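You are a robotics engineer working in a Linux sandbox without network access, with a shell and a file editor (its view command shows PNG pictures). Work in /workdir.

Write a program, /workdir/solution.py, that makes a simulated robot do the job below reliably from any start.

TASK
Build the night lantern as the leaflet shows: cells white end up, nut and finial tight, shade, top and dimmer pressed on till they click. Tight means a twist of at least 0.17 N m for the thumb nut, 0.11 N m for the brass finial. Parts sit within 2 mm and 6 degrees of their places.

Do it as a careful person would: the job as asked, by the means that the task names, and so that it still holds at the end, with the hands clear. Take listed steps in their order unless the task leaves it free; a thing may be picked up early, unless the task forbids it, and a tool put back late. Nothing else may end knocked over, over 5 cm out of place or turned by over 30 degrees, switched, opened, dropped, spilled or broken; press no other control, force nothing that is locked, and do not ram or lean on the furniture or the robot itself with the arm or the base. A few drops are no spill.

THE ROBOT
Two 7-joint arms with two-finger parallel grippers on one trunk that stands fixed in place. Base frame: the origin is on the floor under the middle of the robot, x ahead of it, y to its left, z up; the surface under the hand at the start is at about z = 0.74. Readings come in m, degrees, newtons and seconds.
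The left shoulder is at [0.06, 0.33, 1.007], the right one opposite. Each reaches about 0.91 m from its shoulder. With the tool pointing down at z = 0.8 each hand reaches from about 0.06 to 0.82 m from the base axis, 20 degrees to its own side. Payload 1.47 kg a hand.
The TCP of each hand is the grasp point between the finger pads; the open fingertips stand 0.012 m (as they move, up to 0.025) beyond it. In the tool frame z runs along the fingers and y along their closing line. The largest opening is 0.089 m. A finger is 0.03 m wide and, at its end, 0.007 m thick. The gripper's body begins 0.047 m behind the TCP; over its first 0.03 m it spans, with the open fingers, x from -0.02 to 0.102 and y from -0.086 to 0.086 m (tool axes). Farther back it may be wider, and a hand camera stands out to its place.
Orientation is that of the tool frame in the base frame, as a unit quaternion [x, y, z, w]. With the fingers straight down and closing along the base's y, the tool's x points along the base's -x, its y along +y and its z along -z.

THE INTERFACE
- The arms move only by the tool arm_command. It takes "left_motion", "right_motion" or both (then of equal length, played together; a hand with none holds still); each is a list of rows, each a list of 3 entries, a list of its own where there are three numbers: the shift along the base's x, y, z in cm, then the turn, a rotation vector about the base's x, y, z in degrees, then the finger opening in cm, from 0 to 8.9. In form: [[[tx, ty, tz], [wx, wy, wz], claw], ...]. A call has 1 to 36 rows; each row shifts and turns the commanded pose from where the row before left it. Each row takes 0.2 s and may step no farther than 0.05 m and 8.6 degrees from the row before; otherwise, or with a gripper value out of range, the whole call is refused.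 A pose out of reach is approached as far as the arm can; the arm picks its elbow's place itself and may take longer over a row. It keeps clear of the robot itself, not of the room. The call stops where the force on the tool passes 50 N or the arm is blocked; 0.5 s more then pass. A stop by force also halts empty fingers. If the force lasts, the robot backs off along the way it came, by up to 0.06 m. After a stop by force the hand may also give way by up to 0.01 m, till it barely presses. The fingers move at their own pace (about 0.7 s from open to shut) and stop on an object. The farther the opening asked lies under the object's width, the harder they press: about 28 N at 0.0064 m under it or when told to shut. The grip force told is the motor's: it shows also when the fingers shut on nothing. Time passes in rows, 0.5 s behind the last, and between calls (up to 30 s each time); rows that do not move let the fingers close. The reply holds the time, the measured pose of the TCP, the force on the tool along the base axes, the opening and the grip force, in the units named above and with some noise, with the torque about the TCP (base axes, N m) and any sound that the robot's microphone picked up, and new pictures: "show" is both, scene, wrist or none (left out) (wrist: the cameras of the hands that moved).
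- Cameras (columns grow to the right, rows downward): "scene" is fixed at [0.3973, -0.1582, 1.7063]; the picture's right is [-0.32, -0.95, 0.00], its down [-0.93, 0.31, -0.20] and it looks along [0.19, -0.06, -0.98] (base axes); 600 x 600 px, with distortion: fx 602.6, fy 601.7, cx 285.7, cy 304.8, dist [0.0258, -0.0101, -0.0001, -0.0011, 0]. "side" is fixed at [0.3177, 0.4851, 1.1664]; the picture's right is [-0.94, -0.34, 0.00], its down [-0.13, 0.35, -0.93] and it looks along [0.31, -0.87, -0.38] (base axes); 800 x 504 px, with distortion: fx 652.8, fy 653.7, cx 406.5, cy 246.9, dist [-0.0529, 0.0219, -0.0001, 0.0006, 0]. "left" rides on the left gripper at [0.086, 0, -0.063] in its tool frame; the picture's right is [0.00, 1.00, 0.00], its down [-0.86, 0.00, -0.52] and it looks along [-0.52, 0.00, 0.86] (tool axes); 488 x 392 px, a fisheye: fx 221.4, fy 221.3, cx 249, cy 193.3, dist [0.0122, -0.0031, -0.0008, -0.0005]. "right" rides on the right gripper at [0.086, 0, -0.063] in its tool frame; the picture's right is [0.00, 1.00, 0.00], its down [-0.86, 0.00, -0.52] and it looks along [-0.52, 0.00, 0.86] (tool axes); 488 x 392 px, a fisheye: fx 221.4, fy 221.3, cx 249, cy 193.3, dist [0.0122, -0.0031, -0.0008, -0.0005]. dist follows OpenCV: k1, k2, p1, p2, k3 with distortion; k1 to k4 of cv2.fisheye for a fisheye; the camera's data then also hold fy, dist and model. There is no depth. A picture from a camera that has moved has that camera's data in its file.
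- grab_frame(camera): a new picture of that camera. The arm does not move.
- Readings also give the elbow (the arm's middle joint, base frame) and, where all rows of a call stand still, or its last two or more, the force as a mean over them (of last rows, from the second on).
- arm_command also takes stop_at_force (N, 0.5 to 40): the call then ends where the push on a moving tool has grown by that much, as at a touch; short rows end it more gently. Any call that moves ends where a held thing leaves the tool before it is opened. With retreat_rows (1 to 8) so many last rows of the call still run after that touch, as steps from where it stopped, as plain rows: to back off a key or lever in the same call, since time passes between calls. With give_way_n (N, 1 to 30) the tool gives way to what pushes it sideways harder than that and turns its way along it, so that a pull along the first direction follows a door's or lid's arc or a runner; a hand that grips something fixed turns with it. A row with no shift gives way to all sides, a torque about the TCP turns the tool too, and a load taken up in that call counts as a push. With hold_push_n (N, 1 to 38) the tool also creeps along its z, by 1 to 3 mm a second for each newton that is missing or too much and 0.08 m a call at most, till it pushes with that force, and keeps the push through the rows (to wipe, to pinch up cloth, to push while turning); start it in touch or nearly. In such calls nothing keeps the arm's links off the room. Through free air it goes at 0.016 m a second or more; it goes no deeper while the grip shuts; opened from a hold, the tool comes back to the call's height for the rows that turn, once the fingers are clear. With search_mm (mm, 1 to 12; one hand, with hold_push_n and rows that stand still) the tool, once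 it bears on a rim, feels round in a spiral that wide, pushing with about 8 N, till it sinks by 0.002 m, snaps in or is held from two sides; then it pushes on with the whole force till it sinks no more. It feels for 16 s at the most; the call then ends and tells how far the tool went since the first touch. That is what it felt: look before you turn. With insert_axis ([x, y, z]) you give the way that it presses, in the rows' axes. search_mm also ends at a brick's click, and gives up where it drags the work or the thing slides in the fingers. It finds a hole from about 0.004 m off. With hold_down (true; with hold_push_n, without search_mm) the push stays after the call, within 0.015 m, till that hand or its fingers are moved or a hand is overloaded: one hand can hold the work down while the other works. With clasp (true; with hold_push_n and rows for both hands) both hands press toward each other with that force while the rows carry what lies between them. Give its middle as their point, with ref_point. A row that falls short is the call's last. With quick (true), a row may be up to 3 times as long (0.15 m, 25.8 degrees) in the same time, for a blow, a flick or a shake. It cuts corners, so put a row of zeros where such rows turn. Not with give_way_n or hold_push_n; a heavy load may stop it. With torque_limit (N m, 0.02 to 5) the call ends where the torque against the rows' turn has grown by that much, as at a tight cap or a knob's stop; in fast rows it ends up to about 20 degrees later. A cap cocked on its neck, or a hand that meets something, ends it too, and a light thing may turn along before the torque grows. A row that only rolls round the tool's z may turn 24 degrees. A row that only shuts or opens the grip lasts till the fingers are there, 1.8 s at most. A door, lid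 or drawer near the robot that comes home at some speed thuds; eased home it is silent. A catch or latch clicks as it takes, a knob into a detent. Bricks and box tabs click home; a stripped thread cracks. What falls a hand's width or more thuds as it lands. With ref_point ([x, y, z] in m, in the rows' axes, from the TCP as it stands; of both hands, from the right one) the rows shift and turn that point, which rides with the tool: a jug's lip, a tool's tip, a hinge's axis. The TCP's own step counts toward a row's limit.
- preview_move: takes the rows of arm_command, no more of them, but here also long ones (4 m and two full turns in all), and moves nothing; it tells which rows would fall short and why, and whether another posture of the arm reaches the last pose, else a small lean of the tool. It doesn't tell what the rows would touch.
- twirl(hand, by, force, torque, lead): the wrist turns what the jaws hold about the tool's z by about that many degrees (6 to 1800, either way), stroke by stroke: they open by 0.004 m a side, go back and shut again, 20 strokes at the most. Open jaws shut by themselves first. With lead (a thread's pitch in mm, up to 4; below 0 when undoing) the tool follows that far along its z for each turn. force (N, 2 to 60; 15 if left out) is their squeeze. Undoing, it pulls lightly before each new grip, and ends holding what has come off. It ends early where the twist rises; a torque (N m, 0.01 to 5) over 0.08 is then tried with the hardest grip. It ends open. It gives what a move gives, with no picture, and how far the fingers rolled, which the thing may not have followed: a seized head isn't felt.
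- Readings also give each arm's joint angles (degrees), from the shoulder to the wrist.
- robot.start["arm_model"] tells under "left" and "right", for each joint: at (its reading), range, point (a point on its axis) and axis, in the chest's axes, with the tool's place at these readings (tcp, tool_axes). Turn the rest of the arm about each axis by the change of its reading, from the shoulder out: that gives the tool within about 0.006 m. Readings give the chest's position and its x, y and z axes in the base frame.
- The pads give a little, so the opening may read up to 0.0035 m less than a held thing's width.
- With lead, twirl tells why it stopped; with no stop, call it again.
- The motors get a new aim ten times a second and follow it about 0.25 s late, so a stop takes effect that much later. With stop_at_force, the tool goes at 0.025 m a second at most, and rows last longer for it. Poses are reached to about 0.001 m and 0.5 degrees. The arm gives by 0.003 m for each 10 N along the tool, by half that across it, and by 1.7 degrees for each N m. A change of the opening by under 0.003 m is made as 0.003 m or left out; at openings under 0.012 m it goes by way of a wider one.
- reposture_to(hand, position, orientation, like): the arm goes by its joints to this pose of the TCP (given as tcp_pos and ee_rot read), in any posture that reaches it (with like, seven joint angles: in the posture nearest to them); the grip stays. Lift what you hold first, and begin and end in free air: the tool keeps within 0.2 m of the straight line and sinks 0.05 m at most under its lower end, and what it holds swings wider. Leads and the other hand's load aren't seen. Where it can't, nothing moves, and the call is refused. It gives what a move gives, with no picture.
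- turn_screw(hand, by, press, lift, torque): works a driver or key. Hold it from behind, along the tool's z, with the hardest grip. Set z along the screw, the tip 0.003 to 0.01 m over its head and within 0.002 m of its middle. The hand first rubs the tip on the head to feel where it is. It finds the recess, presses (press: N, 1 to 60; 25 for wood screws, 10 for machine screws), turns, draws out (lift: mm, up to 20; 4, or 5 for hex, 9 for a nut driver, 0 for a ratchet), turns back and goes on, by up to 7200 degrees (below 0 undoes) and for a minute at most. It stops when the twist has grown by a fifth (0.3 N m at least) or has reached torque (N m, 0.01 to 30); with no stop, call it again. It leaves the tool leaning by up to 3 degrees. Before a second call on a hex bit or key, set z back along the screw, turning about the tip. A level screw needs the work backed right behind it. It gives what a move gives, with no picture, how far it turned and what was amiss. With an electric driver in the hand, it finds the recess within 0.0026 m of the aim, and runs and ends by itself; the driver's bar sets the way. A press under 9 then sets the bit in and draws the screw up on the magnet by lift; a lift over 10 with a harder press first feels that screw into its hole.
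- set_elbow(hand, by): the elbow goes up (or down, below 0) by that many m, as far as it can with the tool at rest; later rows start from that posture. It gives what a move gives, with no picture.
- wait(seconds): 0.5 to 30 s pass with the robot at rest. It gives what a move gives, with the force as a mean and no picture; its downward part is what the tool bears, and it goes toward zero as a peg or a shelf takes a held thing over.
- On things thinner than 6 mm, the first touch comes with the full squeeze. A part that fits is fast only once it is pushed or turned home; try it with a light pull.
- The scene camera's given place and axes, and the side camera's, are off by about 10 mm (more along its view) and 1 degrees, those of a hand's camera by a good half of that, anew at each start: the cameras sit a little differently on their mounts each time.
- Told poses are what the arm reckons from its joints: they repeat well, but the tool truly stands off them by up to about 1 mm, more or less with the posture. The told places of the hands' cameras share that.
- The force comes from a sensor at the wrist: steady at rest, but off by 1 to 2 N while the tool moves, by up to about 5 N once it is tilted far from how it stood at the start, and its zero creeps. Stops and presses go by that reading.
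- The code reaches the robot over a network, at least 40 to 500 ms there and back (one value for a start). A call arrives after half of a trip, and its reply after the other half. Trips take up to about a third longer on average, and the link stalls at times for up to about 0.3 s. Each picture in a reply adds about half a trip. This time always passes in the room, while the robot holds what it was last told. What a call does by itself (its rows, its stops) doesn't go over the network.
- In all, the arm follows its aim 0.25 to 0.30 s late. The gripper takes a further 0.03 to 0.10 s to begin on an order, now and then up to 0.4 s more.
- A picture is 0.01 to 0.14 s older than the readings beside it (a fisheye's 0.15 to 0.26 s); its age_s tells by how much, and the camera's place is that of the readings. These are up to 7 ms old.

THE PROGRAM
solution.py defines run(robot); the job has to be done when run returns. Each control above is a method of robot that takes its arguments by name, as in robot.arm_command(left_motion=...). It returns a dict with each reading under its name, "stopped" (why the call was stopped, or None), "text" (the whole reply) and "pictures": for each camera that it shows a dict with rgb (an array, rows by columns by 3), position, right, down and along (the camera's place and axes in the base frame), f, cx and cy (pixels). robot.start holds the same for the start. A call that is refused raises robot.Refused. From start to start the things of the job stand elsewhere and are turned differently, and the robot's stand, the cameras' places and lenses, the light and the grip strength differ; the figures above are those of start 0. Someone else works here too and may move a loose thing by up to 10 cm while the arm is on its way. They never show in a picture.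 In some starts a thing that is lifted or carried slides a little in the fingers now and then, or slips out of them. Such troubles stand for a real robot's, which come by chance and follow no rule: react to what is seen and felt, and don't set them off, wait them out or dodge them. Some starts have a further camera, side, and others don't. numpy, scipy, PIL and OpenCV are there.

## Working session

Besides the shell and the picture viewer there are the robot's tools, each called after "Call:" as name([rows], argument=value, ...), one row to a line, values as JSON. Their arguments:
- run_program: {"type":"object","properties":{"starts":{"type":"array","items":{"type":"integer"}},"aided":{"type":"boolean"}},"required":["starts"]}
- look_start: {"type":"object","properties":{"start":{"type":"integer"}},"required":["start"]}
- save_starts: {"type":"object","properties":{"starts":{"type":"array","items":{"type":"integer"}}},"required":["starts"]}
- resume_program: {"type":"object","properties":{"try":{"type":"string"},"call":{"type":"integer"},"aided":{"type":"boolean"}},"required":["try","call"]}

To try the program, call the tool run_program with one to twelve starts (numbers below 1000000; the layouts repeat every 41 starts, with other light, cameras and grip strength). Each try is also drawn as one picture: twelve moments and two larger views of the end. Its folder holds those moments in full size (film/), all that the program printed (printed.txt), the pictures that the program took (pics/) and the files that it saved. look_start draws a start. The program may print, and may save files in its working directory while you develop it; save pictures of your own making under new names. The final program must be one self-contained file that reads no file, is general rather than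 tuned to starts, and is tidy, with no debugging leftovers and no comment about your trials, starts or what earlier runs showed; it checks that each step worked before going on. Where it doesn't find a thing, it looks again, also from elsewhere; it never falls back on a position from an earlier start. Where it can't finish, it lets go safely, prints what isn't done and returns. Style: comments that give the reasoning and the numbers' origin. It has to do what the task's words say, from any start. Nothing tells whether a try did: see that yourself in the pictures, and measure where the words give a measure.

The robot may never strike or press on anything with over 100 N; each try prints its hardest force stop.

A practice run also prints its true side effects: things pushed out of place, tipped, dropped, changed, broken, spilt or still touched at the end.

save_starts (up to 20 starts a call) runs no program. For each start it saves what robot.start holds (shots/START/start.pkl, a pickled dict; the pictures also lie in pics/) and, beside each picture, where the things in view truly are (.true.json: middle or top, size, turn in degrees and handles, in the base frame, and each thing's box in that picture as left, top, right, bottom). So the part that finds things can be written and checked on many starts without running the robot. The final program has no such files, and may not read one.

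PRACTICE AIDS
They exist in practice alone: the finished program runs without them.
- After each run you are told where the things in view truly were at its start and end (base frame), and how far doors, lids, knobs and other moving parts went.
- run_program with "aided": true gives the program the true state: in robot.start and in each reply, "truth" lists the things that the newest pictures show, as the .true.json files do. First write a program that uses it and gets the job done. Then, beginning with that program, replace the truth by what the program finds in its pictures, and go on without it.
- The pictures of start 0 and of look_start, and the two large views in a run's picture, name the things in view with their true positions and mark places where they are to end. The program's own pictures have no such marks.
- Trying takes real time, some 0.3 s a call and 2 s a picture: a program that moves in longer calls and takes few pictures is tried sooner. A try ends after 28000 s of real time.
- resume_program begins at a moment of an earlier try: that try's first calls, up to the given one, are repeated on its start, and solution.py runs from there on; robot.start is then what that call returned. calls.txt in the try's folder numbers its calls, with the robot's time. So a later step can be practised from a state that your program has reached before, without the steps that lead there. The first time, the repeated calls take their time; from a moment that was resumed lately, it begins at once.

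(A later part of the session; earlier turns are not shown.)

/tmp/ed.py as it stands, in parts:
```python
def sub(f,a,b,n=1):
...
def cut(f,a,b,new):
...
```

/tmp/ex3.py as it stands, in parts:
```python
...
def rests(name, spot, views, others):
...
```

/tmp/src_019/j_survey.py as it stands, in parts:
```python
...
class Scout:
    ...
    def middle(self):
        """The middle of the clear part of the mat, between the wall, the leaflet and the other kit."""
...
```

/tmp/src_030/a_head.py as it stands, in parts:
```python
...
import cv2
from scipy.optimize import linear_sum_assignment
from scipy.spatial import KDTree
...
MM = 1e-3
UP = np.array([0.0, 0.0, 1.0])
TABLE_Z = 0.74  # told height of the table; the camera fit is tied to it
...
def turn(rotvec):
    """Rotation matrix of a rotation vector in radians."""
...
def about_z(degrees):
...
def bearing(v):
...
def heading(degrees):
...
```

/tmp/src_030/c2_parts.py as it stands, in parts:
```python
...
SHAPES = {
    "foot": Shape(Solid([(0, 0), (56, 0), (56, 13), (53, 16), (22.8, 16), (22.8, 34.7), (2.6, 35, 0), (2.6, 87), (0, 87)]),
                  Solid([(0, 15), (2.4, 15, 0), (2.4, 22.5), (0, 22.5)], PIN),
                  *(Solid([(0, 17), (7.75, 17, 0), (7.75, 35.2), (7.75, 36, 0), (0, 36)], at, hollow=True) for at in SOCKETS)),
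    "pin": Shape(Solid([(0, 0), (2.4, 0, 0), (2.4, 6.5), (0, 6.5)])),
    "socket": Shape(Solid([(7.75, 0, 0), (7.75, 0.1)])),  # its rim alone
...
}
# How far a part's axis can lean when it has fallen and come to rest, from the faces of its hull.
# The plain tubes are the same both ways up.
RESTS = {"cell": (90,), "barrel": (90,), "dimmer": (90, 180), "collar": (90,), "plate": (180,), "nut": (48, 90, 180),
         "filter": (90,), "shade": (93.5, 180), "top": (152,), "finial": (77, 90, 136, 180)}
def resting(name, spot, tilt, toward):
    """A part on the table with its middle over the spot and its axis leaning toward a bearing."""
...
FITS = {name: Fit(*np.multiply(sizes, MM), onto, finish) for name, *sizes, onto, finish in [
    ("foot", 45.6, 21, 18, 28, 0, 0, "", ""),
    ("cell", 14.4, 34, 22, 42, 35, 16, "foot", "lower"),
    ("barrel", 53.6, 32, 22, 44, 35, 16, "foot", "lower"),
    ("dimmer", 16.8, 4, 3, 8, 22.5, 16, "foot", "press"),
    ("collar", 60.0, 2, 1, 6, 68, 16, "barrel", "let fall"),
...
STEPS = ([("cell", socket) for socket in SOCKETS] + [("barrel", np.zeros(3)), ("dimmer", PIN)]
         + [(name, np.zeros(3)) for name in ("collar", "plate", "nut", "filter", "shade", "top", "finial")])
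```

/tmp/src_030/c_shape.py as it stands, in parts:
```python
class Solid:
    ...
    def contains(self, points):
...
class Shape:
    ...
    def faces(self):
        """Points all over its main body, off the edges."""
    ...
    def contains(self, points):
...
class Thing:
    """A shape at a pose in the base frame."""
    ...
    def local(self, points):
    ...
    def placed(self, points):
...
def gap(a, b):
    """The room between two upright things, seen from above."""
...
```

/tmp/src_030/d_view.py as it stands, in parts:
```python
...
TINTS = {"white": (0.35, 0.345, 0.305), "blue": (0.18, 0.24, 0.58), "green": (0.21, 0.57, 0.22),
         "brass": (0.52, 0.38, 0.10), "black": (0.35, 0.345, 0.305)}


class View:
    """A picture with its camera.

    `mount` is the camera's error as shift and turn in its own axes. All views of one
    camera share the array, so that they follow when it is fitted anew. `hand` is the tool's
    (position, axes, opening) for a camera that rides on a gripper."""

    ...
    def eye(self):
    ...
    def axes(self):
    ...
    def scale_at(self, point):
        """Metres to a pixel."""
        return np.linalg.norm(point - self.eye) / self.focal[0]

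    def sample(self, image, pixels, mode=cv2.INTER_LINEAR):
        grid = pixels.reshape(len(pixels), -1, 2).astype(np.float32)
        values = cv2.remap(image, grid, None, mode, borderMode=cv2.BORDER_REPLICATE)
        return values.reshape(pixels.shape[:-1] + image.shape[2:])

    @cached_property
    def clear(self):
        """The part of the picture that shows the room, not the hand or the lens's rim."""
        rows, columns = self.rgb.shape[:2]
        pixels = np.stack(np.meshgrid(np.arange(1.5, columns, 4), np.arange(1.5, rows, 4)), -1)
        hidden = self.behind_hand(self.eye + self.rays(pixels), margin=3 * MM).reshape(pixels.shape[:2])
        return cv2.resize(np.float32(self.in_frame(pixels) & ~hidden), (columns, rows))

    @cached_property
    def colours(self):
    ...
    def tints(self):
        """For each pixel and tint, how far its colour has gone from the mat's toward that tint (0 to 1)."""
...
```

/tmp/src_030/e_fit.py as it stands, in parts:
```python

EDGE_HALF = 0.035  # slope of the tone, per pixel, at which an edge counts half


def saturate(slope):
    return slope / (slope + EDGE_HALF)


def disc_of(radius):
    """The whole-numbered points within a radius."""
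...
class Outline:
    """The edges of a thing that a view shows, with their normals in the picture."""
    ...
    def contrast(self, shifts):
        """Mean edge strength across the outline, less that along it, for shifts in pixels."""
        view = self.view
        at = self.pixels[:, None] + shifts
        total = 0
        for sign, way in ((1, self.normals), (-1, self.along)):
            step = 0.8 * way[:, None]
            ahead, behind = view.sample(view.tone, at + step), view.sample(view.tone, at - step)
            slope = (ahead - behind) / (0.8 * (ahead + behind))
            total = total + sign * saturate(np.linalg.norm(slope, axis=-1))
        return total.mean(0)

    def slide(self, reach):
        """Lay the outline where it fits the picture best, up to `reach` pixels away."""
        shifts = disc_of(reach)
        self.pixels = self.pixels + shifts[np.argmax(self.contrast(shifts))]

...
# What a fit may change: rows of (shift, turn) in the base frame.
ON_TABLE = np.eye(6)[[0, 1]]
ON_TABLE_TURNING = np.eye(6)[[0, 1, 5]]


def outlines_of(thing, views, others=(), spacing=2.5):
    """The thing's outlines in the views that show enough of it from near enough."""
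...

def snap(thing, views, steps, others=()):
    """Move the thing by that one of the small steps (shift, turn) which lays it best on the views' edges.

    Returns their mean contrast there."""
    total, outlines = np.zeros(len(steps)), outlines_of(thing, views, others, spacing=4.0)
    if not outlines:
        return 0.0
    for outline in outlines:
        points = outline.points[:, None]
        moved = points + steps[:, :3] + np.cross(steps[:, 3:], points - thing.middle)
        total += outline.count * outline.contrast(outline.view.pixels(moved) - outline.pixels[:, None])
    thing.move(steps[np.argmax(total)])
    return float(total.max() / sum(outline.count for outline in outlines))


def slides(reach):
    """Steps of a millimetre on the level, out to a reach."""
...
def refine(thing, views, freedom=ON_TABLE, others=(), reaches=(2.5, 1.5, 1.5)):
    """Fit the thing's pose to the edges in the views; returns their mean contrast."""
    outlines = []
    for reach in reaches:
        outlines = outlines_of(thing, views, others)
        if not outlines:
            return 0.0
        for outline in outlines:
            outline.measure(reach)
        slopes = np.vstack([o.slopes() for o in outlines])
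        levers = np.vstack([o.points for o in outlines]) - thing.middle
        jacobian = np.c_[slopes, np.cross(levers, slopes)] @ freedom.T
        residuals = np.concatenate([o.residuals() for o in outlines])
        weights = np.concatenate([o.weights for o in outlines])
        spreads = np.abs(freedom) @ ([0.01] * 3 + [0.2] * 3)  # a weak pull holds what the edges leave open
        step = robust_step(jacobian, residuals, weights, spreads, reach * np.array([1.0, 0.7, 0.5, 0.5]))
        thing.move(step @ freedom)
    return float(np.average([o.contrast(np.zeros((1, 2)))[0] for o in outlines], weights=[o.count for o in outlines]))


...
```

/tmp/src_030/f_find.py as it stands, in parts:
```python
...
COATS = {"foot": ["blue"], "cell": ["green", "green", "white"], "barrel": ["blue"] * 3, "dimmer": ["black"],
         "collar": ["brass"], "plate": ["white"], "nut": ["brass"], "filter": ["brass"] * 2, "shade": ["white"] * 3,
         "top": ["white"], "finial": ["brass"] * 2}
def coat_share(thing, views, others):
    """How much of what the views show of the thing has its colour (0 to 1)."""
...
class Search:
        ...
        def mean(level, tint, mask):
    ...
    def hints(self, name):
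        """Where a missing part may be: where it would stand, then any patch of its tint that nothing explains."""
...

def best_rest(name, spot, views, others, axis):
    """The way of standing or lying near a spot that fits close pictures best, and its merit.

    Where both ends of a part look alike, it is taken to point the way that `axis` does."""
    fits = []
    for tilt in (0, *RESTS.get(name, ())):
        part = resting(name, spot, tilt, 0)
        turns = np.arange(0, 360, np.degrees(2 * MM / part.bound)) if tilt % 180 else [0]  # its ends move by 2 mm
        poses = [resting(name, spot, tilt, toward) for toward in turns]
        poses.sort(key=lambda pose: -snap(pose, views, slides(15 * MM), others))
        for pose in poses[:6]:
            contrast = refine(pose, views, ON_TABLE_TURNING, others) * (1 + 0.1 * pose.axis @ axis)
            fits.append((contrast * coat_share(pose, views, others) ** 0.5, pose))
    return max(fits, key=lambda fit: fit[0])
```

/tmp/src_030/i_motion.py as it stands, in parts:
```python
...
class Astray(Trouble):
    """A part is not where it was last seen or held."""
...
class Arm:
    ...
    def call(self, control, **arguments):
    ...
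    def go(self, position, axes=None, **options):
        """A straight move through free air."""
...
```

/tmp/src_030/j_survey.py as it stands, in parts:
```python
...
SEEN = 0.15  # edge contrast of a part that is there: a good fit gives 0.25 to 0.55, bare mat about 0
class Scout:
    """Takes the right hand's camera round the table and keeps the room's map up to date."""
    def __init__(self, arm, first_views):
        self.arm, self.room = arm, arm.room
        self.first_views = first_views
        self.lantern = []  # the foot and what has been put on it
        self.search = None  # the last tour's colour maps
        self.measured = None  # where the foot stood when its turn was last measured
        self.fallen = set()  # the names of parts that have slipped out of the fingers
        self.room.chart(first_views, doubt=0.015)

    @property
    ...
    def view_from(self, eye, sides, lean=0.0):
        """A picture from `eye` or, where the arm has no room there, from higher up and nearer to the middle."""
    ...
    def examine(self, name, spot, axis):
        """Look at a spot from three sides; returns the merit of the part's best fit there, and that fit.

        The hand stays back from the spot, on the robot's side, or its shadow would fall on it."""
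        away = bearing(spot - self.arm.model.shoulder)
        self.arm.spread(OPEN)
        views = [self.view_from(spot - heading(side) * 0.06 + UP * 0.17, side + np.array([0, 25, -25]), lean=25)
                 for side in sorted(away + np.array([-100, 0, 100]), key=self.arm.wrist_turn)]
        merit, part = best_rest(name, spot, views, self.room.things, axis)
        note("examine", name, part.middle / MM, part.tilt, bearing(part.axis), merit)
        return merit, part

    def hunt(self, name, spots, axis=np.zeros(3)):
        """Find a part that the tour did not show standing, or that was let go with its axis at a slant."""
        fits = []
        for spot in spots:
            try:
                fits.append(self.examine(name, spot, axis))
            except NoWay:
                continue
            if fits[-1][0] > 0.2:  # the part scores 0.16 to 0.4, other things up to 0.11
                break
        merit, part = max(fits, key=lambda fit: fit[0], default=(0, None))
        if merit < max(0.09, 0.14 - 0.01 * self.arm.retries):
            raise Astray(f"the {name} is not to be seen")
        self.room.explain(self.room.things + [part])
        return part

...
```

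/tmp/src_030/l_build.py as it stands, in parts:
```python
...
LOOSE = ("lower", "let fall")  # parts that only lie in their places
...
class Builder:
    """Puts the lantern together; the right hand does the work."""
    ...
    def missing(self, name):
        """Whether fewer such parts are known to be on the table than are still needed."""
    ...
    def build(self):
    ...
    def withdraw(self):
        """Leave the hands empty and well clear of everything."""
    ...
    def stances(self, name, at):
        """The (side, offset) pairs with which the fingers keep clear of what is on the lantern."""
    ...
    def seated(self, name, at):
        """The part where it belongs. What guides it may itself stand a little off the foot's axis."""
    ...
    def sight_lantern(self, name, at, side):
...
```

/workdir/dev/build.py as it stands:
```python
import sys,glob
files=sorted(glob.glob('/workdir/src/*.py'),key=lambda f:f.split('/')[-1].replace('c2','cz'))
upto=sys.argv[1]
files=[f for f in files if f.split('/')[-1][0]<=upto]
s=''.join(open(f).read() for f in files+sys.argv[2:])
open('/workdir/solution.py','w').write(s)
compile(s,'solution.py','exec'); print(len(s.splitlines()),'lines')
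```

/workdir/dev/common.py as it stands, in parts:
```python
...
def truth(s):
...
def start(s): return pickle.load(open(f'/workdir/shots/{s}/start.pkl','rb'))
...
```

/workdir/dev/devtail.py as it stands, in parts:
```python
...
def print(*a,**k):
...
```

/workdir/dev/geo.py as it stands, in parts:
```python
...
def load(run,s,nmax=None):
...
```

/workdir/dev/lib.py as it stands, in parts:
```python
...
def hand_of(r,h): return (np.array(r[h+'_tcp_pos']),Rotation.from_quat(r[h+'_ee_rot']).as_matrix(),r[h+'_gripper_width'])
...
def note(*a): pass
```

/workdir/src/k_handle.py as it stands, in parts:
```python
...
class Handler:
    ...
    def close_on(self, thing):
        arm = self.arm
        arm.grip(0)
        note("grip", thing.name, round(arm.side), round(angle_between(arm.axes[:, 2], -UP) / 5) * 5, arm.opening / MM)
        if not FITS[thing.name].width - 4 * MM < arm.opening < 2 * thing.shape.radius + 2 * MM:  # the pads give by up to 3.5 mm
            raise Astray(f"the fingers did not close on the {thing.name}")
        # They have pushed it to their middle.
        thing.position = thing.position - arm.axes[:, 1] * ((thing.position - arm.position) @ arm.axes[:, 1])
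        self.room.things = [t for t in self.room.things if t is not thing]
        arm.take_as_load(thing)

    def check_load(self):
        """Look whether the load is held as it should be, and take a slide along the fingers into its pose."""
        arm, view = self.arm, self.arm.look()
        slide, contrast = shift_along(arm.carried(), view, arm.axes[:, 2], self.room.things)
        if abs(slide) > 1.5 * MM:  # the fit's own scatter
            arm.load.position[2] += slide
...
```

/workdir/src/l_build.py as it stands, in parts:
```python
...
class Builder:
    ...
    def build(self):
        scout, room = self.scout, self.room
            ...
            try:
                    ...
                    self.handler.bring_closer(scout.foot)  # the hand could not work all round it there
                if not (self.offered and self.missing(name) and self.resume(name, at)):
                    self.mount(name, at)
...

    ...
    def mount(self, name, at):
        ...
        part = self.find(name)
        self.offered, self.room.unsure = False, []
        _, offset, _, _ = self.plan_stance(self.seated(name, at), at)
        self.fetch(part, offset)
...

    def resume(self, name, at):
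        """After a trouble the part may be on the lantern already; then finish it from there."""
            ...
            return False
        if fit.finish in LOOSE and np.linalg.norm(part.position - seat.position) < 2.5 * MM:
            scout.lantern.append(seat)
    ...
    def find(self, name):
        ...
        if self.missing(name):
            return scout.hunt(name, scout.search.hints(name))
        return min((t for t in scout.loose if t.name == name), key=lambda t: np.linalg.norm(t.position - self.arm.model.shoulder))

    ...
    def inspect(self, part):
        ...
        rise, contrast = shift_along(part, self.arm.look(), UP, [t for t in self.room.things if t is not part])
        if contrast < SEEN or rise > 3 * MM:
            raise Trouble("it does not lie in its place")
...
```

```bash
cd /workdir; cat /tmp/ed.py; grep -h -B1 "shift" runs/02[14]*/notes.txt runs/030*/notes.txt | grep -A1 lowered | grep shift | awk '{print $5, $4}' | sort -n | sed -n '1,6p;$p' | tr '\n' ';'; echo; grep "guide" runs/02[14]*/notes.txt runs/030*/notes.txt | awk '{print $NF, $1}' | sort -n | head -6; grep -h "on lantern" runs/0*/notes.txt; sed -n 1,200p dev/fake.py
```

```text
def sub(f,a,b,n=1):
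    f='/workdir/'+f; s=open(f).read(); assert a in s,(f,a); open(f,'w').write(s.replace(a,b,n))
def cut(f,a,b,new):
    f='/workdir/'+f; s=open(f).read(); i=s.index(a); j=s.index(b,i) if b else len(s); open(f,'w').write(s[:i]+new+s[j:])
-12.06 plate;-3.6 collar;-2.53 collar;-2.44 collar;-2.18 collar;-2.01 collar;2.46 collar;
0.15 runs/024_start48/notes.txt:463
0.17 runs/024_start48/notes.txt:587
0.18 runs/024_start48/notes.txt:488
0.19 runs/024_start48/notes.txt:541
0.25 runs/024_start68/notes.txt:1486
0.26 runs/024_start68/notes.txt:167
183 297 on lantern collar [ 5.42 -0.87 -5.85] 9.25 0.22 0.0
291 453 on lantern nut [ 2.04 -0.03  6.83] 2.68 0.07 0.06
363 547 on lantern nut [ 3.96  1.15 -0.44] 5.36 0.11 0.06
487 753 on lantern top [ 1.   -0.02  4.03] 3.07 0.23 0.23
56 113 on lantern cell [ 1.   -0.3  -3.34] 2.19 0.08 0.42
85 172 on lantern cell [ 0.42  0.74 -1.73] 0.8 0.07 0.39
115 235 on lantern cell [-1.16  0.63 -2.73] 0.51 0.07 0.42
143 293 on lantern cell [0.4  1.34 3.31] 1.62 0.09 0.35
172 354 on lantern cell [-0.3   1.51  0.04] 1.95 0.09 0.36
201 411 on lantern cell [-0.78  1.41 -1.83] 2.07 0.1 0.38
230 473 on lantern cell [0.09 0.85 2.43] 1.25 0.06 0.35
283 475 on lantern nut [0.34 0.47 5.77] 1.0 0.09 0.02
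119 217 on lantern cell [-0.31 -2.32 13.03] 1.3 0.06 0.3
177 310 on lantern cell [-0.45 -1.34 15.3 ] 0.65 0.04 0.29
240 414 on lantern cell [-4.47 -4.44 11.18] 1.58 0.2 0.35
304 519 on lantern cell [-4.   -4.36 19.15] 1.36 0.17 0.26
368 624 on lantern cell [-4.09 -2.68 16.86] 2.41 0.05 0.27
432 726 on lantern cell [-4.45 -4.43 10.92] 1.52 0.1 0.37
499 836 on lantern cell [-1.43 -5.28  9.38] 1.53 0.08 0.36
60 128 on lantern cell [-0.52  0.64  1.93] 1.07 0.05 0.43
56 122 on lantern cell [-0.    1.03 -0.98] 1.72 0.12 0.17
270 552 on lantern dimmer [-4.22 -1.79 -0.04] 1.7 0.08 0.1
315 641 on lantern dimmer [-0.95  0.3  -1.65] 4.75 0.07 0.08
542 1189 on lantern nut [-0.48  0.05  9.15] 1.45 0.12 0.03
1100 2088 on lantern shade [-1.38 -1.44 -0.51] 1.38 0.19 0.35
1135 2149 on lantern shade [-0.52 -0.08 -0.89] 2.73 0.13 0.34
1220 2315 on lantern finial [-3.6   2.91 -3.29] 5.77 0.18 0.0
1281 2441 on lantern finial [ 4.07 -0.01 -1.68] 5.28 0.07 0.0
1470 2784 on lantern finial [-2.36  2.1  -1.48] 4.86 0.12 0.31
1517 2886 on lantern finial [-2.22  1.72 -0.97] 1.32 0.1 0.39
1573 2996 on lantern finial [-1.15  1.62 -0.98] 5.97 0.12 0.34
1616 3080 on lantern finial [-0.78 -1.22  4.49] 3.45 0.1 0.28
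1673 3202 on lantern finial [-3.77 -2.46 -0.91] 1.64 0.11 0.31
1722 3318 on lantern finial [-2.08  4.63 10.73] 8.72 0.14 0.25
551 996 on lantern finial [-0.89  2.02 13.54] 2.76 0.13 0.0
197 423 on lantern collar [-0.19  0.89 -1.78] 2.6 0.33 0.13
573 1363 on lantern finial [-0.17 -0.28 -0.11] 0.74 0.37 0.76
702 1576 on lantern finial [-0.3  -0.06  0.54] 0.61 0.34 0.68
847 1835 on lantern finial [-0.27 -0.33 -0.01] 0.96 0.37 0.78
975 2051 on lantern finial [-0.3  -0.17  0.29] 0.78 0.36 0.73
1103 2260 on lantern finial [-0.21 -0.09  0.25] 0.41 0.35 0.69
1254 2540 on lantern finial [ 2.5  -1.45 -0.1 ] 0.34 0.35 0.79
1381 2748 on lantern finial [ 1.84 -1.45 -0.11] 0.71 0.35 0.72
1507 2954 on lantern finial [ 2.48 -1.62 -0.07] 0.19 0.35 0.7
1653 3208 on lantern finial [ 2.21 -1.14 -0.08] 0.64 0.35 0.78
594 1279 on lantern finial [-0.83 -0.05 -0.08] 2.09 0.35 0.82
723 1466 on lantern finial [-0.16  0.32 -0.21] 0.83 0.39 0.83
877 1738 on lantern finial [ 0.39 -1.22  0.02] 1.47 0.36 0.75
1008 1932 on lantern finial [-0.41 -0.25 -0.25] 1.23 0.35 0.81
1138 2122 on lantern finial [-0.15  0.47 -0.62] 0.81 0.39 0.83
1285 2354 on lantern finial [-0.63  0.01 -0.16] 1.81 0.37 0.76
1414 2548 on lantern finial [-0.41  0.09 -0.55] 1.28 0.37 0.81
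1543 2737 on lantern finial [-0.34  0.39 -0.53] 1.09 0.39 0.82
1691 2969 on lantern finial [-0.6  -0.15 -0.15] 1.77 0.38 0.77
467 962 on lantern finial [-1.08 -4.9   7.16] 4.16 0.11 0.1
492 1032 on lantern finial [ 2.98 -1.89  1.99] 4.37 0.11 0.18
545 1180 on lantern finial [ 2.41 -4.62 10.23] 5.16 0.14 0.06
591 1296 on lantern finial [ 0.91 -0.43 -1.44] 3.1 0.11 0.2
530 1151 on lantern finial [-0.08 -0.    0.12] 0.18 0.36 0.71
659 1388 on lantern finial [-0.05  0.18  0.34] 0.57 0.35 0.73
803 1639 on lantern finial [ 0.06 -0.19  0.7 ] 0.38 0.34 0.74
932 1850 on lantern finial [ 0.02 -0.11  0.23] 0.13 0.36 0.72
1060 2056 on lantern finial [-3.06  0.59  0.42] 0.35 0.36 0.73
1208 2308 on lantern finial [ 0.04 -0.01  0.53] 0.34 0.35 0.74
1337 2516 on lantern finial [-0.24 -0.33  0.26] 0.6 0.35 0.71
1466 2720 on lantern finial [-0.01 -0.06  0.57] 0.26 0.35 0.73
1613 2966 on lantern finial [-0.13  0.13  0.5 ] 0.2 0.35 0.74
533 1079 on lantern finial [-0.28 -0.14 -0.29] 0.61 0.35 0.63
663 1306 on lantern finial [-0.09  0.16  0.02] 0.18 0.35 0.66
809 1542 on lantern finial [ 0.03 -0.41 -0.37] 1.11 0.35 0.75
937 1738 on lantern finial [-0.28 -0.36 -0.13] 0.97 0.35 0.67
1066 1930 on lantern finial [-0.17  0.03 -0.13] 0.37 0.34 0.67
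1219 2188 on lantern finial [-0.05 -0.3  -0.25] 0.86 0.35 0.75
1348 2384 on lantern finial [-0.12 -0.05 -0.01] 0.61 0.35 0.68
1475 2573 on lantern finial [-0.36  0.16 -0.14] 0.65 0.33 0.68
1628 2827 on lantern finial [-0.16 -0.45 -0.41] 1.23 0.35 0.74
590 1093 on lantern finial [ 0.08  0.   -0.02] 0.34 0.32 0.7
718 1318 on lantern finial [-0.06  0.08  0.05] 0.2 0.35 0.69
862 1552 on lantern finial [-0.16 -0.16 -0.05] 0.46 0.32 0.76
991 1751 on lantern finial [-0.21  0.04  0.34] 0.27 0.33 0.69
1121 1946 on lantern finial [-0.05  0.3   0.12] 0.59 0.36 0.69
1269 2184 on lantern finial [-0.41 -0.18 -0.1 ] 0.87 0.32 0.76
1399 2380 on lantern finial [-0.04 -0.17 -0.05] 0.11 0.33 0.71
1527 2571 on lantern finial [-0.1   0.13  0.21] 0.37 0.35 0.7
1673 2808 on lantern finial [-0.37 -0.3  -0.28] 0.93 0.32 0.77
543 939 on lantern finial [-0.43  0.24  0.  ] 0.85 0.34 0.74
690 1204 on lantern finial [-0.45 -0.5  -0.3 ] 1.43 0.33 0.68
817 1390 on lantern finial [-0.42 -0.32  0.08] 1.32 0.34 0.66
944 1573 on lantern finial [-0.63  0.42 -0.14] 1.5 0.35 0.72
1089 1795 on lantern finial [-0.16 -0.31 -0.55] 1.11 0.33 0.69
1217 1986 on lantern finial [-0.58  0.52 -0.77] 1.36 0.32 0.68
1344 2168 on lantern finial [-0.55  0.45 -0.1 ] 1.48 0.35 0.73
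1490 2396 on lantern finial [ 0.94  2.63 -0.4 ] 1.54 0.33 0.68
407 937 on lantern plate [-3.15  3.7   0.25] 0.38 0.17 0.86
437 1008 on lantern plate [-3.37 -0.01 11.04] 0.62 0.1 0.75
493 1134 on lantern plate [-4.43  0.75  9.37] 3.79 0.11 0.77
556 1272 on lantern plate [-4.09  2.02  2.46] 1.26 0.15 0.83
"""kinematic stand-in for the robot: tests planning and logic only"""
import sys; sys.path.insert(0,'/workdir/dev')
import lib
from lib import *
import time,copy
def base_clutter():
    try: return pickle.load(open('/tmp/clutter.pkl','rb'))
    except Exception:
        s,st,views,mount=load_views('/workdir/runs/016_start16',8); T=things_of(truth(s))
        for slack in(0.02,0.008,0,0): calibrate(views,T,slack)
        room=Room(); room.chart(views); room.explain(T); r=(room.clutter,room.front,room.wall,origin(s)); pickle.dump(r,open('/tmp/clutter.pkl','wb')); return r
def origin(s):
    T={t['name']:t['centre'] for t in truth(s)}
    return np.array(T['anchor winch'][:2]) if 'anchor winch' in T else np.array(T['foremast'][:2])-[0.1,0]
class Fake:
    class Refused(Exception): pass
    def __init__(self,s):
        self.start=start(s); self.s=s; self.state={k:v for k,v in self.start.items() if k!='pictures'}; self.t=0; self.log=[]; self.turned=0; self.last={'time_s':0}
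    def reply(self,stopped=None,text=''):
        self.log.append(0); self.last={'time_s':self.t}; return dict(self.state,stopped=stopped,text=text,heard=text,right_moment=[0,0,max(0,self.turned-2150)*0.012*(self.b.arm.load is not None) if hasattr(self,"b") else 0],pictures=self.start['pictures'])
    def set(self,h,q,p,R):
        self.state.update({h+'_tcp_pos':p,h+'_ee_rot':Rotation.from_matrix(R).as_quat(),h+'_joint angles':q})
    def reposture_to(self,hand,position,orientation,like):
        self.t+=1.5+np.abs(np.array(like)-self.state[hand+'_joint angles']).max()/70
        self.set(hand,np.array(like),np.array(position),Rotation.from_quat(orientation).as_matrix()); return self.reply()
    def left_command(self,rows):
        arm=self.b.helper.arm; p,R,q=arm.position.copy(),arm.axes,arm.joints
        for sh,w,c in rows:
            assert np.linalg.norm(sh)<=5 and 0<=c<=8.9001
            p=p+np.array(sh)/100; R=turn(np.radians(w))@R; self.t+=0.2; q=arm.model.follow(q,p,R,2)[-1]
            if not arm.model.within(q,3) and not 28<q[3]<166 or np.linalg.norm(arm.model.forward(q)[2]-p)>0.002: print('   LEFT SHORT',q,p)
        self.set('left',q,p,R); self.state['left_gripper_width']=c/100 or 0.05
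        return self.reply()
    def arm_command(self,right_motion=None,left_motion=None,show=None,stop_at_force=None,hold_push_n=None,torque_limit=None,search_mm=None,insert_axis=None,give_way_n=None):
        if left_motion: return self.left_command(left_motion)
        arm=self.b.arm; p,R,q=arm.position.copy(),arm.axes,arm.joints; stopped=None; text=''
        assert 1<=len(right_motion)<=36
        for sh,w,c in right_motion:
            assert np.linalg.norm(sh)<=5 and (np.linalg.norm(w)<=8.6 or np.linalg.norm(w)<=24 and not any(sh)) and 0<=c<=8.9001
            p=p+np.array(sh)/100; R=turn(np.radians(w))@R; self.t+=max(0.2,np.linalg.norm(sh)/2.5 if stop_at_force else 0)
            if arm.load is not None:
                f=FITS[arm.load.name]; under=p+R@arm.load.position; on=arm.load.name!='foot' and np.linalg.norm((under-self.b.scout.foot.position)[:2])<0.05
                floor=TABLE_Z+(f.seat+{'press':0.0014,'screw':0.006}.get(f.finish,0) if on else 0)
                if stop_at_force and sh[2]<0 and under[2]<floor: p[2]+=floor-under[2]; stopped='touch'
                if sh[2]>0 and f.finish=='screw' and on: p[2]-=sh[2]/100; self.turned=165; self.state['right_contact_force']=[0,0,-4]
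                else: self.state['right_contact_force']=[0,0,0]
                if torque_limit:
                    if abs(sum(np.linalg.norm(x[1]) for x in right_motion)-165)<1: self.turned=0
                    self.turned+=np.linalg.norm(w)
                    if self.turned>2160+(70 if torque_limit>0.12 else 0): stopped='torque'
                elif hold_push_n==2: self.turned+=np.linalg.norm(w)
                if hold_push_n and hold_push_n>=18: text='snap'
            q=arm.model.follow(q,p,R,2)[-1]
            if not arm.model.within(q,3) and not 28<q[3]<166 or np.linalg.norm(arm.model.forward(q)[2]-p)>0.002: print('   SHORT',q,p)
            if stopped: break
        self.t+=0.8; self.set('right',q,p,R)
        if c>0: self.state['right_gripper_width']=c/100
        elif arm.load is None:
            tip=p+R[:,2]*0.022; near=[t for t in self.b.room.things if np.linalg.norm((t.position-tip)[:2])<0.03 and (t not in self.b.scout.lantern or len(self.b.scout.lantern)==1)]
            self.state['right_gripper_width']=FITS[near[0].name if near else self.b.to_do[0]].width
        return self.reply(stopped,text)
def fake_survey(self,names,spread=1.0):
    if self.lantern: print('   resurvey'); self.tour(spread); return
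    s=self.arm.robot.s; clutter,front,wall,o=base_clutter(); d=origin(s)-o
    self.room.clutter=cv2.warpAffine(clutter,np.float32([[1,0,round(d[1]/0.002)],[0,1,round(d[0]/0.002)]]),clutter.shape[::-1],flags=cv2.INTER_NEAREST,borderMode=cv2.BORDER_REPLICATE)
    self.room.maps={}; self.room.front,self.room.wall=0.2,true_wall(s)+0.003; self.room.block(self.room.clutter>0)
    T=things_of(truth(s)); self.room.things=T; self.lantern=[t for t in T if t.name=='foot']; self.tour(spread); self.measure_foot()
def fake_measure(self,views=(),fit_camera=False):
    for side in sorted((210,330,90),key=self.arm.wrist_turn): self.overhead(self.foot.position+UP*0.047,side)
Scout.survey=fake_survey; Scout.measure_foot=fake_measure
lib.coat_share=lambda *a: 0; lib.snap=lambda *a,**k: 0.3; lib.refine=lambda *a,**k: 0.3; lib.shift_along=lambda *a: (0,0.3)
_bare=Scout.is_bare; Scout.is_bare=lambda self,spot,radius,side: bool(self.overhead(spot+UP*0.04,side))
Arm.view_in=lambda self,reply: View(reply['pictures'][self.hand],self.mount,(self.position,self.axes,self.opening)) if 'arm_model' in reply and 'stopped' not in reply or not self.robot.log else 1
_over=Scout.overhead
def over(self,point,side):
    v=_over(self,point,side); eye=self.arm.position+self.arm.axes@CAMERA; off=np.linalg.norm((eye-point)[:2])
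    if off>0.02: events.append(f'oblique {off*1e3:.0f}')
    return v
Scout.overhead=over
def note(*a):
    if a[0]=='grip' and (a[3] or a[1]=='foot'): events.append(f'{a[1]} lean {a[3]}')
    if a[0]=='stroke': strokes.append(round(a[1]))
lib.note=note
def trial(s):
    global events,strokes
    events=[];strokes=[]; rb=Fake(s); t0=time.process_time(); b=rb.b=Builder(rb)
    try: b.build(); b.withdraw()
    except Trouble as e: print('   END',e)
    print(s,'left',b.to_do,'calls',len(rb.log),'t',round(rb.t),'cpu',round(time.process_time()-t0,1),'strokes',len(strokes),events,flush=True)
if __name__=='__main__':
    for s in sys.argv[1:]: trial(int(s))
```

```bash
cd /workdir; cat > /tmp/e1.py <<'E'
import sys; sys.path.insert(0,'/tmp')
from ed import *
sub('src/a_head.py','from scipy.optimize','from scipy.ndimage import binary_dilation\nfrom scipy.optimize')
sub('src/c2_parts.py','''# How far a part's axis can lean when it has fallen and come to rest, from the faces of its hull.
# The plain tubes are the same both ways up.
''','''TUBES = ("barrel", "collar", "filter")  # the same both ways up
# How far a part's axis can lean when it has fallen on the table, from the faces of its hull.
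''')
# edge strength shared by outlines and maps
sub('src/e_fit.py','''EDGE_HALF = 0.035  # slope of the tone, per pixel, at which an edge counts half


def saturate(slope):
    return slope / (slope + EDGE_HALF)


''','''
''')
sub('src/d_view.py','''"black": (0.35, 0.345, 0.305)}

''','''"black": (0.35, 0.345, 0.305)}
EDGE_HALF = 0.035  # slope of the tone, per pixel, at which an edge counts half
ACROSS = np.array([heading(45 * k)[:2] for k in range(4)])  # ways across an edge in a picture


def saturate(slope):
    return slope / (slope + EDGE_HALF)

''')
sub('src/d_view.py','''    @cached_property
    def clear(self):''','''    def contrast(self, pixels, across):
        """The strength of an edge at the pixels: the tone's slope across it, less that along it."""
        def slope(way):
            ahead, behind = self.sample(self.tone, pixels + 0.8 * way), self.sample(self.tone, pixels - 0.8 * way)
            return saturate(np.linalg.norm((ahead - behind) / (0.8 * (ahead + behind)), axis=-1))
        return slope(across) - slope(across[..., ::-1] * [-1, 1])

    @cached_property
    def edge_maps(self):
        """The contrast all over the picture for each way across, blurred to suit a grid of 2 mm."""
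        pixels = np.indices(self.rgb.shape[1::-1]).T
        return [cv2.GaussianBlur(self.contrast(pixels, way), (0, 0), 1.2) * self.clear for way in ACROSS]

    @cached_property
    def clear(self):''')
cut('src/e_fit.py','''        """Mean edge strength across''','''    def slide(self''','''        """Mean strength of the picture's edges under the outline, for shifts in pixels."""
        return self.view.contrast(self.pixels[:, None] + shifts, self.normals[:, None]).mean(0)

''')
sub('src/e_fit.py','''ON_TABLE = np.eye(6)[[0, 1]]
ON_TABLE_TURNING = np.eye(6)[[0, 1, 5]]
''','''FREE = np.eye(6)
ON_TABLE = FREE[[0, 1]]
ON_TABLE_TURNING = FREE[[0, 1, 5]]
''')
sub('src/e_fit.py','''def snap(thing''','''def mean_contrast(outlines):
    return sum(o.count * float(o.contrast(np.zeros((1, 2)))[0]) for o in outlines) / max(1, sum(o.count for o in outlines))


def snap(thing''')
sub('src/e_fit.py','''    return float(np.average([o.contrast(np.zeros((1, 2)))[0] for o in outlines], weights=[o.count for o in outlines]))
''','''    return mean_contrast(outlines)
''')
cut('src/f_find.py','def best_rest(',None,'''def rests(name, spot, views, others):
    """Fits of a part that stands or lies on the table near a spot."""
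    for tilt in (0, *RESTS.get(name, ())):
        part = resting(name, spot, tilt, 0)
        turns = np.arange(0, 360, np.degrees(2 * MM / part.bound)) if tilt % 180 else [0]  # its ends move by 2 mm
        poses = [resting(name, spot, tilt, toward) for toward in turns]
        poses.sort(key=lambda pose: -snap(pose, views, slides(15 * MM), others))
        for pose in poses[:6]:
            refine(pose, views, ON_TABLE_TURNING, others)
            yield pose


def slants(name):
    """A part's axis leaning every way, in steps of 12 degrees."""
    for tilt in range(0, 91 if name in TUBES else 181, 12):
        for toward in np.linspace(0, 360, max(1, round(30 * np.sin(np.radians(tilt)))), endpoint=False):
            yield about_z(toward) @ turn([0, np.radians(tilt), 0])


def perches(name, likely, low, high, views, others):
    """Fits of a part that leans or lies on other things, with its middle anywhere between two corners.

    The pictures are looked up once on a grid in space. Each point of the part, posed at its
    `likely` place, then adds a shifted block of that grid, which scores all places at once."""
    shape, step = SHAPES[name], 2 * MM
    pad, size = int(Thing(name, likely).bound / step) + 1, ((high - low) / step).astype(int) + 1
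    grid = low + (np.moveaxis(np.indices(size + 2 * pad), 0, -1) - pad) * step
    taken = np.array([np.any([t.shape.contains(t.local(slab)) for t in others] + [slab[..., 2] < TABLE_Z - MM], 0) for slab in grid])
    apart = ~binary_dilation(taken)  # an edge on a known thing is that thing's own
    coats = [list(TINTS).index(coat) for coat in COATS[name]]
    edges, tint = [], np.zeros(taken.shape, np.float32)
    for view in views:
        pixels = np.array([view.pixels(slab) for slab in grid], np.float32)
        edges.append([view.sample(image, pixels) * apart for image in view.edge_maps])
        tint += view.sample(view.tints[..., coats].max(-1), pixels) / len(views)
    tint[taken] = -1

    def block(table, point):
        i, j, k = np.round((point - likely) / step).astype(int) + pad
        return table[i:i + size[0], j:j + size[1], k:k + size[2]]
    fits = []
    for rotation in slants(name):
        part, score = Thing(name, likely - rotation[:, 2] * shape.height / 2, rotation), np.zeros(size, np.float32)
        for view, tables in zip(views, edges):
            outline = Outline(view, part, spacing=part.bound / 4 / view.scale_at(likely))
            for point, way in zip(outline.points, np.abs(outline.normals @ ACROSS.T).argmax(1)):
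                score += block(tables[way], point)
        score *= np.sqrt(np.maximum(0, sum(block(tint, point) for point in part.placed(shape.faces[::11]))))
        part.position += low + np.array(np.unravel_index(score.argmax(), size)) * step - likely
        fits.append((score.max(), part))
    for _, part in sorted(fits, key=lambda fit: -fit[0])[:10]:
        refine(part, views, FREE, others, reaches=(4, 2.5, 1.5, 1.5))
        yield part


def best_fit(settled, perched, views, others, axis):
    """The fit that explains the most edges and colour, and its merit (0 to 1).

    A perched one has more freedom, so it has to be clearly better. Where both ends of a part
    look alike, it is taken to point the way that `axis` does."""
    fits = []
    for parts, trust in ((settled, 1.0), (perched, 0.8)):
        for part in parts:
            outlines = outlines_of(part, views, others)
            merit = mean_contrast(outlines) * coat_share(part, views, others) ** 0.5
            fits.append((merit * sum(o.count for o in outlines) * trust * (1 + 0.1 * part.axis @ axis), merit, part))
    return max(fits, key=lambda fit: fit[0])[1:]
''')
sub('src/j_survey.py','''spot - heading(side) * 0.06 + UP * 0.17''','''spot - heading(side) * 0.09 + UP * 0.17''')
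sub('src/j_survey.py','''        merit, part = best_rest(name, spot, views, self.room.things, axis)
''','''        others, size = self.room.things, Thing(name, spot).bound
        leaning = perches(name, spot + UP * size, spot - [0.02, 0.02, 0], spot + [0.02, 0.02, 2 * size], views, others)
        merit, part = best_fit(rests(name, spot, views, others), leaning, views, others, axis)
''')
sub('src/j_survey.py','''    def hunt(self, name, spots, axis=np.zeros(3)):''','''    def hunt(self, name, spots, axis):''')
sub('src/j_survey.py','''slipped out of the fingers
''','''slipped out of the fingers
        self.missed = np.zeros(3)  # the axis that a part was taken to have when the fingers did not find it
''')
cut('src/k_handle.py','''        if not FITS[thing.name].width - 4 * MM''','''        arm.take_as_load''','''        self.room.things = [t for t in self.room.things if t is not thing]
        if not FITS[thing.name].width - 4 * MM < arm.opening < 2 * thing.shape.radius + 2 * MM:  # the pads give by up to 3.5 mm
            self.scout.missed = thing.axis
            raise Astray(f"the fingers did not close on the {thing.name}")
        # They have pushed it to their middle.
        thing.position = thing.position - arm.axes[:, 1] * ((thing.position - arm.position) @ arm.axes[:, 1])
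        self.scout.missed = np.zeros(3)
''')
sub('src/l_build.py','scout.hunt(name, scout.search.hints(name))','scout.hunt(name, scout.search.hints(name), -scout.missed)')
sub('src/l_build.py','''                if not (self.offered and self.missing(name) and self.resume(name, at)):''','''                if not (troubles and self.missing(name) and self.resume(name, at)):''')
sub('src/l_build.py','''        self.offered, self.room.unsure = False, []
        _, offset''','''        self.offered, self.room.unsure = gap(part, self.scout.foot) < 0, []
        _, offset''')
cut('src/l_build.py','''    def resume(self''','''        if fit.finish in LOOSE and np''','''    def seek_on_lantern(self, name, at):
        """Look from all round for a part on the lantern; returns it, if seen, and whether it is in line with its seat."""
        scout, fit = self.scout, FITS[name]
        side = self.stances(name, at)[0][0]
        views = [self.sight_lantern(name, at, side)]
        part = self.seated(name, at)
        entry = part.middle + UP * (fit.entry - fit.seat)
        for s in sorted(side + np.array([0, 120, 240]), key=self.arm.wrist_turn):
            with suppress(NoWay):
                views.append(scout.view_from(entry + heading(s) * 0.08 + UP * (0.12 + part.shape.height / 2), [s, s + 30, s - 30]))
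        snap(part, views, np.arange(-2 * MM, fit.entry - fit.seat + 4 * MM, MM)[:, None] * FREE[2], scout.lantern)
        snap(part, views, slides(4 * MM), scout.lantern)
        refine(part, views, FREE[:3], scout.lantern)
        reach = (scout.foot.shape.radius - part.shape.radius) * np.array([1, 1, 0])  # farther out it would fall off
        highest = max(t.position[2] + t.shape.height for t in scout.lantern) - TABLE_Z + part.bound + 4 * MM
        askew = perches(name, entry, scout.foot.position - reach + UP * 0.02, scout.foot.position + reach + UP * highest, views, scout.lantern)
        merit, best = best_fit([part], askew, views, scout.lantern, UP)
        note("on lantern", name, best is part, (best.middle - scout.foot.position) / MM, best.tilt, bearing(best.axis), merit)
        # In line the part scores 0.12 and more, those below it up to 0.11; it is ever likelier here while the table does not show it.
        least = max(0.08, 0.17 - 0.02 * self.arm.retries) + (0 if best is part else 0.05)
        return best if merit > least else None, best is part

    def resume(self, name, at):
        """After a trouble the part may be on the lantern. In line with its seat, it is finished from there."""
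        arm, scout, fit = self.arm, self.scout, FITS[name]
        part, in_line = self.seek_on_lantern(name, at)
        self.room.unsure = []
        if part is None:
            return False
        self.offered, seat = True, self.seated(name, at)
        if not in_line:  # it is fetched like any fallen part
            self.room.things.append(part)
            return False
''')
sub('src/l_build.py','if contrast < SEEN or rise > 3 * MM:','if contrast < SEEN or not -6 * MM < rise < 3 * MM:')
E
python3 /tmp/e1.py; cat > dev/x9.py <<'E'

# dev: the real job, with parts dropped over the lantern
PATIENCE=5
_NAMES={'cell':'green cell','barrel':'battery barrel','filter':'amber filter','nut':'thumb nut','shade':'lantern shade','top':'lantern top','finial':'brass finial','dimmer':'dimmer cap','collar':'brass collar','plate':'light plate','foot':'lantern foot'}
_S={}
class Enough(BaseException): pass
_enter=Builder.enter
def enter(self,seat):
    arm=self.arm
    if not _S:
        y=arm.robot.start['right_tcp_pos']; _S['rng']=np.random.default_rng(int(abs(y[0])*1e4+abs(y[1])*1e5))
        T=arm.robot.start['truth']; T=T['things'] if isinstance(T,dict) else T
        f=[t['centre'] for t in T if t['name']=='lantern foot'][0]
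        _S['early']=EARLY(f); _S['steps']=[0,2,3,4,5,6] if _S['early'] else [7,8,9,10,11]
    if _S['early'] and self.done>6: raise Enough()
    if self.done in _S['steps']:
        rng=_S['rng']; _S['steps'].remove(self.done)
        off=rng.choice([1.5,3,5,8,12,18])*MM; way=heading(rng.uniform(0,360))
        arm.go(arm.aim+way*off*1.6); w=(arm.load_width+0.02)*100; s=(-way*off*25).tolist()
        note('INDUCE',seat.name,off/MM,bearing(way))
        arm.call('arm_command',right_motion=[[s,[0,0,0],0]]+[[s,[0,0,0],w]]*3+[[[0,0,0],[0,0,0],w]]*2+[[[0,0,0],[0,0,0],0]]*6)
    _enter(self,seat)
Builder.enter=enter
def _true(self,name,spot):
    T=self.arm.robot.truth
    if T:
        T=T['things'] if isinstance(T,dict) else T
        c=sorted([t for t in T if t['name']==_NAMES[name]],key=lambda t:np.linalg.norm(np.array(t['centre'][:2])-spot[:2]))
        for t in c: note('   true',(np.array(t['centre'])-spot)*1000,t.get('tilt'),t['yaw'])
_examine=Scout.examine
def examine(self,name,spot,axis):
    r=_examine(self,name,spot,axis); _true(self,name,np.zeros(3)); return r
Scout.examine=examine
_seek=Builder.seek_on_lantern
def seek(self,name,at):
    r=_seek(self,name,at); _true(self,name,self.scout.foot.position)
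    pickle.dump((name,at,[(t.name,t.position,t.rotation) for t in self.scout.lantern],self.arm.mount),open(f'seek_{len(self.arm.robot.log)}.pkl','wb'))
    return r
Builder.seek_on_lantern=seek
def EARLY(f): return round(f[0]*1000)%2==0
def run(robot):
    b=Builder(robot)
    try: b.build()
    except Enough: pass
    b.withdraw(); print(b.to_do)
E
export OMP_NUM_THREADS=1 OPENBLAS_NUM_THREADS=1
cat > /tmp/t5.py <<'E'
import sys; sys.path.insert(0,'/workdir/dev')
from lib import *
import time,resource
st,log=pickle.load(open('/workdir/runs/030_start111/log.pkl','rb'))
mount=np.array([ -0.66,2.78,-8.17,-10.91,-9.64,-6.44])*MM
V=lambda i: View(log[i-1][2]['pictures']['right'],mount,hand_of(log[i-1][2],'right'))
foot=Thing('foot',[.6553,-.3152,.74],about_z(89.5))
others=[foot]+[Thing(n,foot.placed(at*MM+UP*FITS[n].seat)) for n,at in STEPS[:6]]
print(resource.getrusage(0).ru_maxrss/1e3)
for calls in ((403,405,407),(433,435,437),(552,554,556)):
  for name in ('plate','nut'):
    views=[V(i) for i in calls]; t=time.time(); r=np.array([1,1,0])*(0.056-SHAPES[name].radius)
    m,p=best_fit([],perches(name,foot.position+UP*0.094,foot.position-r+UP*.02,foot.position+r+UP*.12,views,others),views,others,UP)
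    print(name,m,(p.middle-foot.position)/MM,p.tilt,time.time()-t,resource.getrusage(0).ru_maxrss/1e3)
views=[V(i) for i in (658,661,663)]; spot=np.array([.5634,-.266,.74])
m,p=best_fit(rests('nut',spot,views,[]),[],views,[],np.zeros(3)); print(m,p.tilt)
E
python3 /tmp/t5.py; python3 - <<'E'
import sys; sys.path.insert(0,'/workdir/dev')
from common import *
print([(s,[t['centre'][:2] for t in truth(s) if t['name']=='lantern foot'][0]) for s in range(30)])
E
```

```text
256.172
plate 0.38633368910386773 [-6.47  8.78 85.56] 47.4628732750915 7.9698896408081055 361.228
nut 0.024103026708100186 [-2.46 16.1  88.35] 168.160360373564 9.58666706085205 361.576
plate 0.3076316550563348 [-12.57   3.05  85.67] 49.105363171222415 6.865056753158569 367.632
nut 0.019863161300843146 [-22.36  42.91 109.32] 100.81613536825238 8.198097467422485 369.82
plate 0.3444472848907311 [-12.35   3.21  85.42] 49.00899814093658 5.768168687820435 369.82
nut 0.025121961031292783 [-11.81  11.45  92.49] 164.40902629833798 5.360050916671753 369.82
0.25258138603409835 179.99988540334746
[(0, [0.614, -0.27]), (1, [0.568, -0.217]), (2, [0.677, -0.235]), (3, [0.519, -0.308]), (4, [0.599, -0.278]), (5, [0.574, -0.164]), (6, [0.625, -0.485]), (7, [0.526, -0.178]), (8, [0.459, -0.156]), (9, [0.568, -0.214]), (10, [0.569, -0.144]), (11, [0.603, -0.107]), (12, [0.54, -0.263]), (13, [0.611, -0.148]), (14, [0.665, -0.298]), (15, [0.525, -0.209]), (16, [0.458, -0.243]), (17, [0.429, -0.186]), (18, [0.577, -0.163]), (19, [0.554, -0.145]), (20, [0.379, -0.256]), (21, [0.665, -0.158]), (22, [0.519, -0.282]), (23, [0.513, -0.28]), (24, [0.642, -0.176]), (25, [0.751, -0.303]), (26, [0.581, -0.127]), (27, [0.593, -0.104]), (28, [0.616, -0.103]), (29, [0.68, -0.341])]
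```

```bash
cd /workdir; export OMP_NUM_THREADS=1 OPENBLAS_NUM_THREADS=1; python3 dev/fake.py 0; python3 dev/build.py l dev/x9.py dev/logger.py dev/devtail.py
```

```text
0 left [] calls 416 t 714 cpu 24.2 strokes 14 ['cell lean 15']
2161 lines
```

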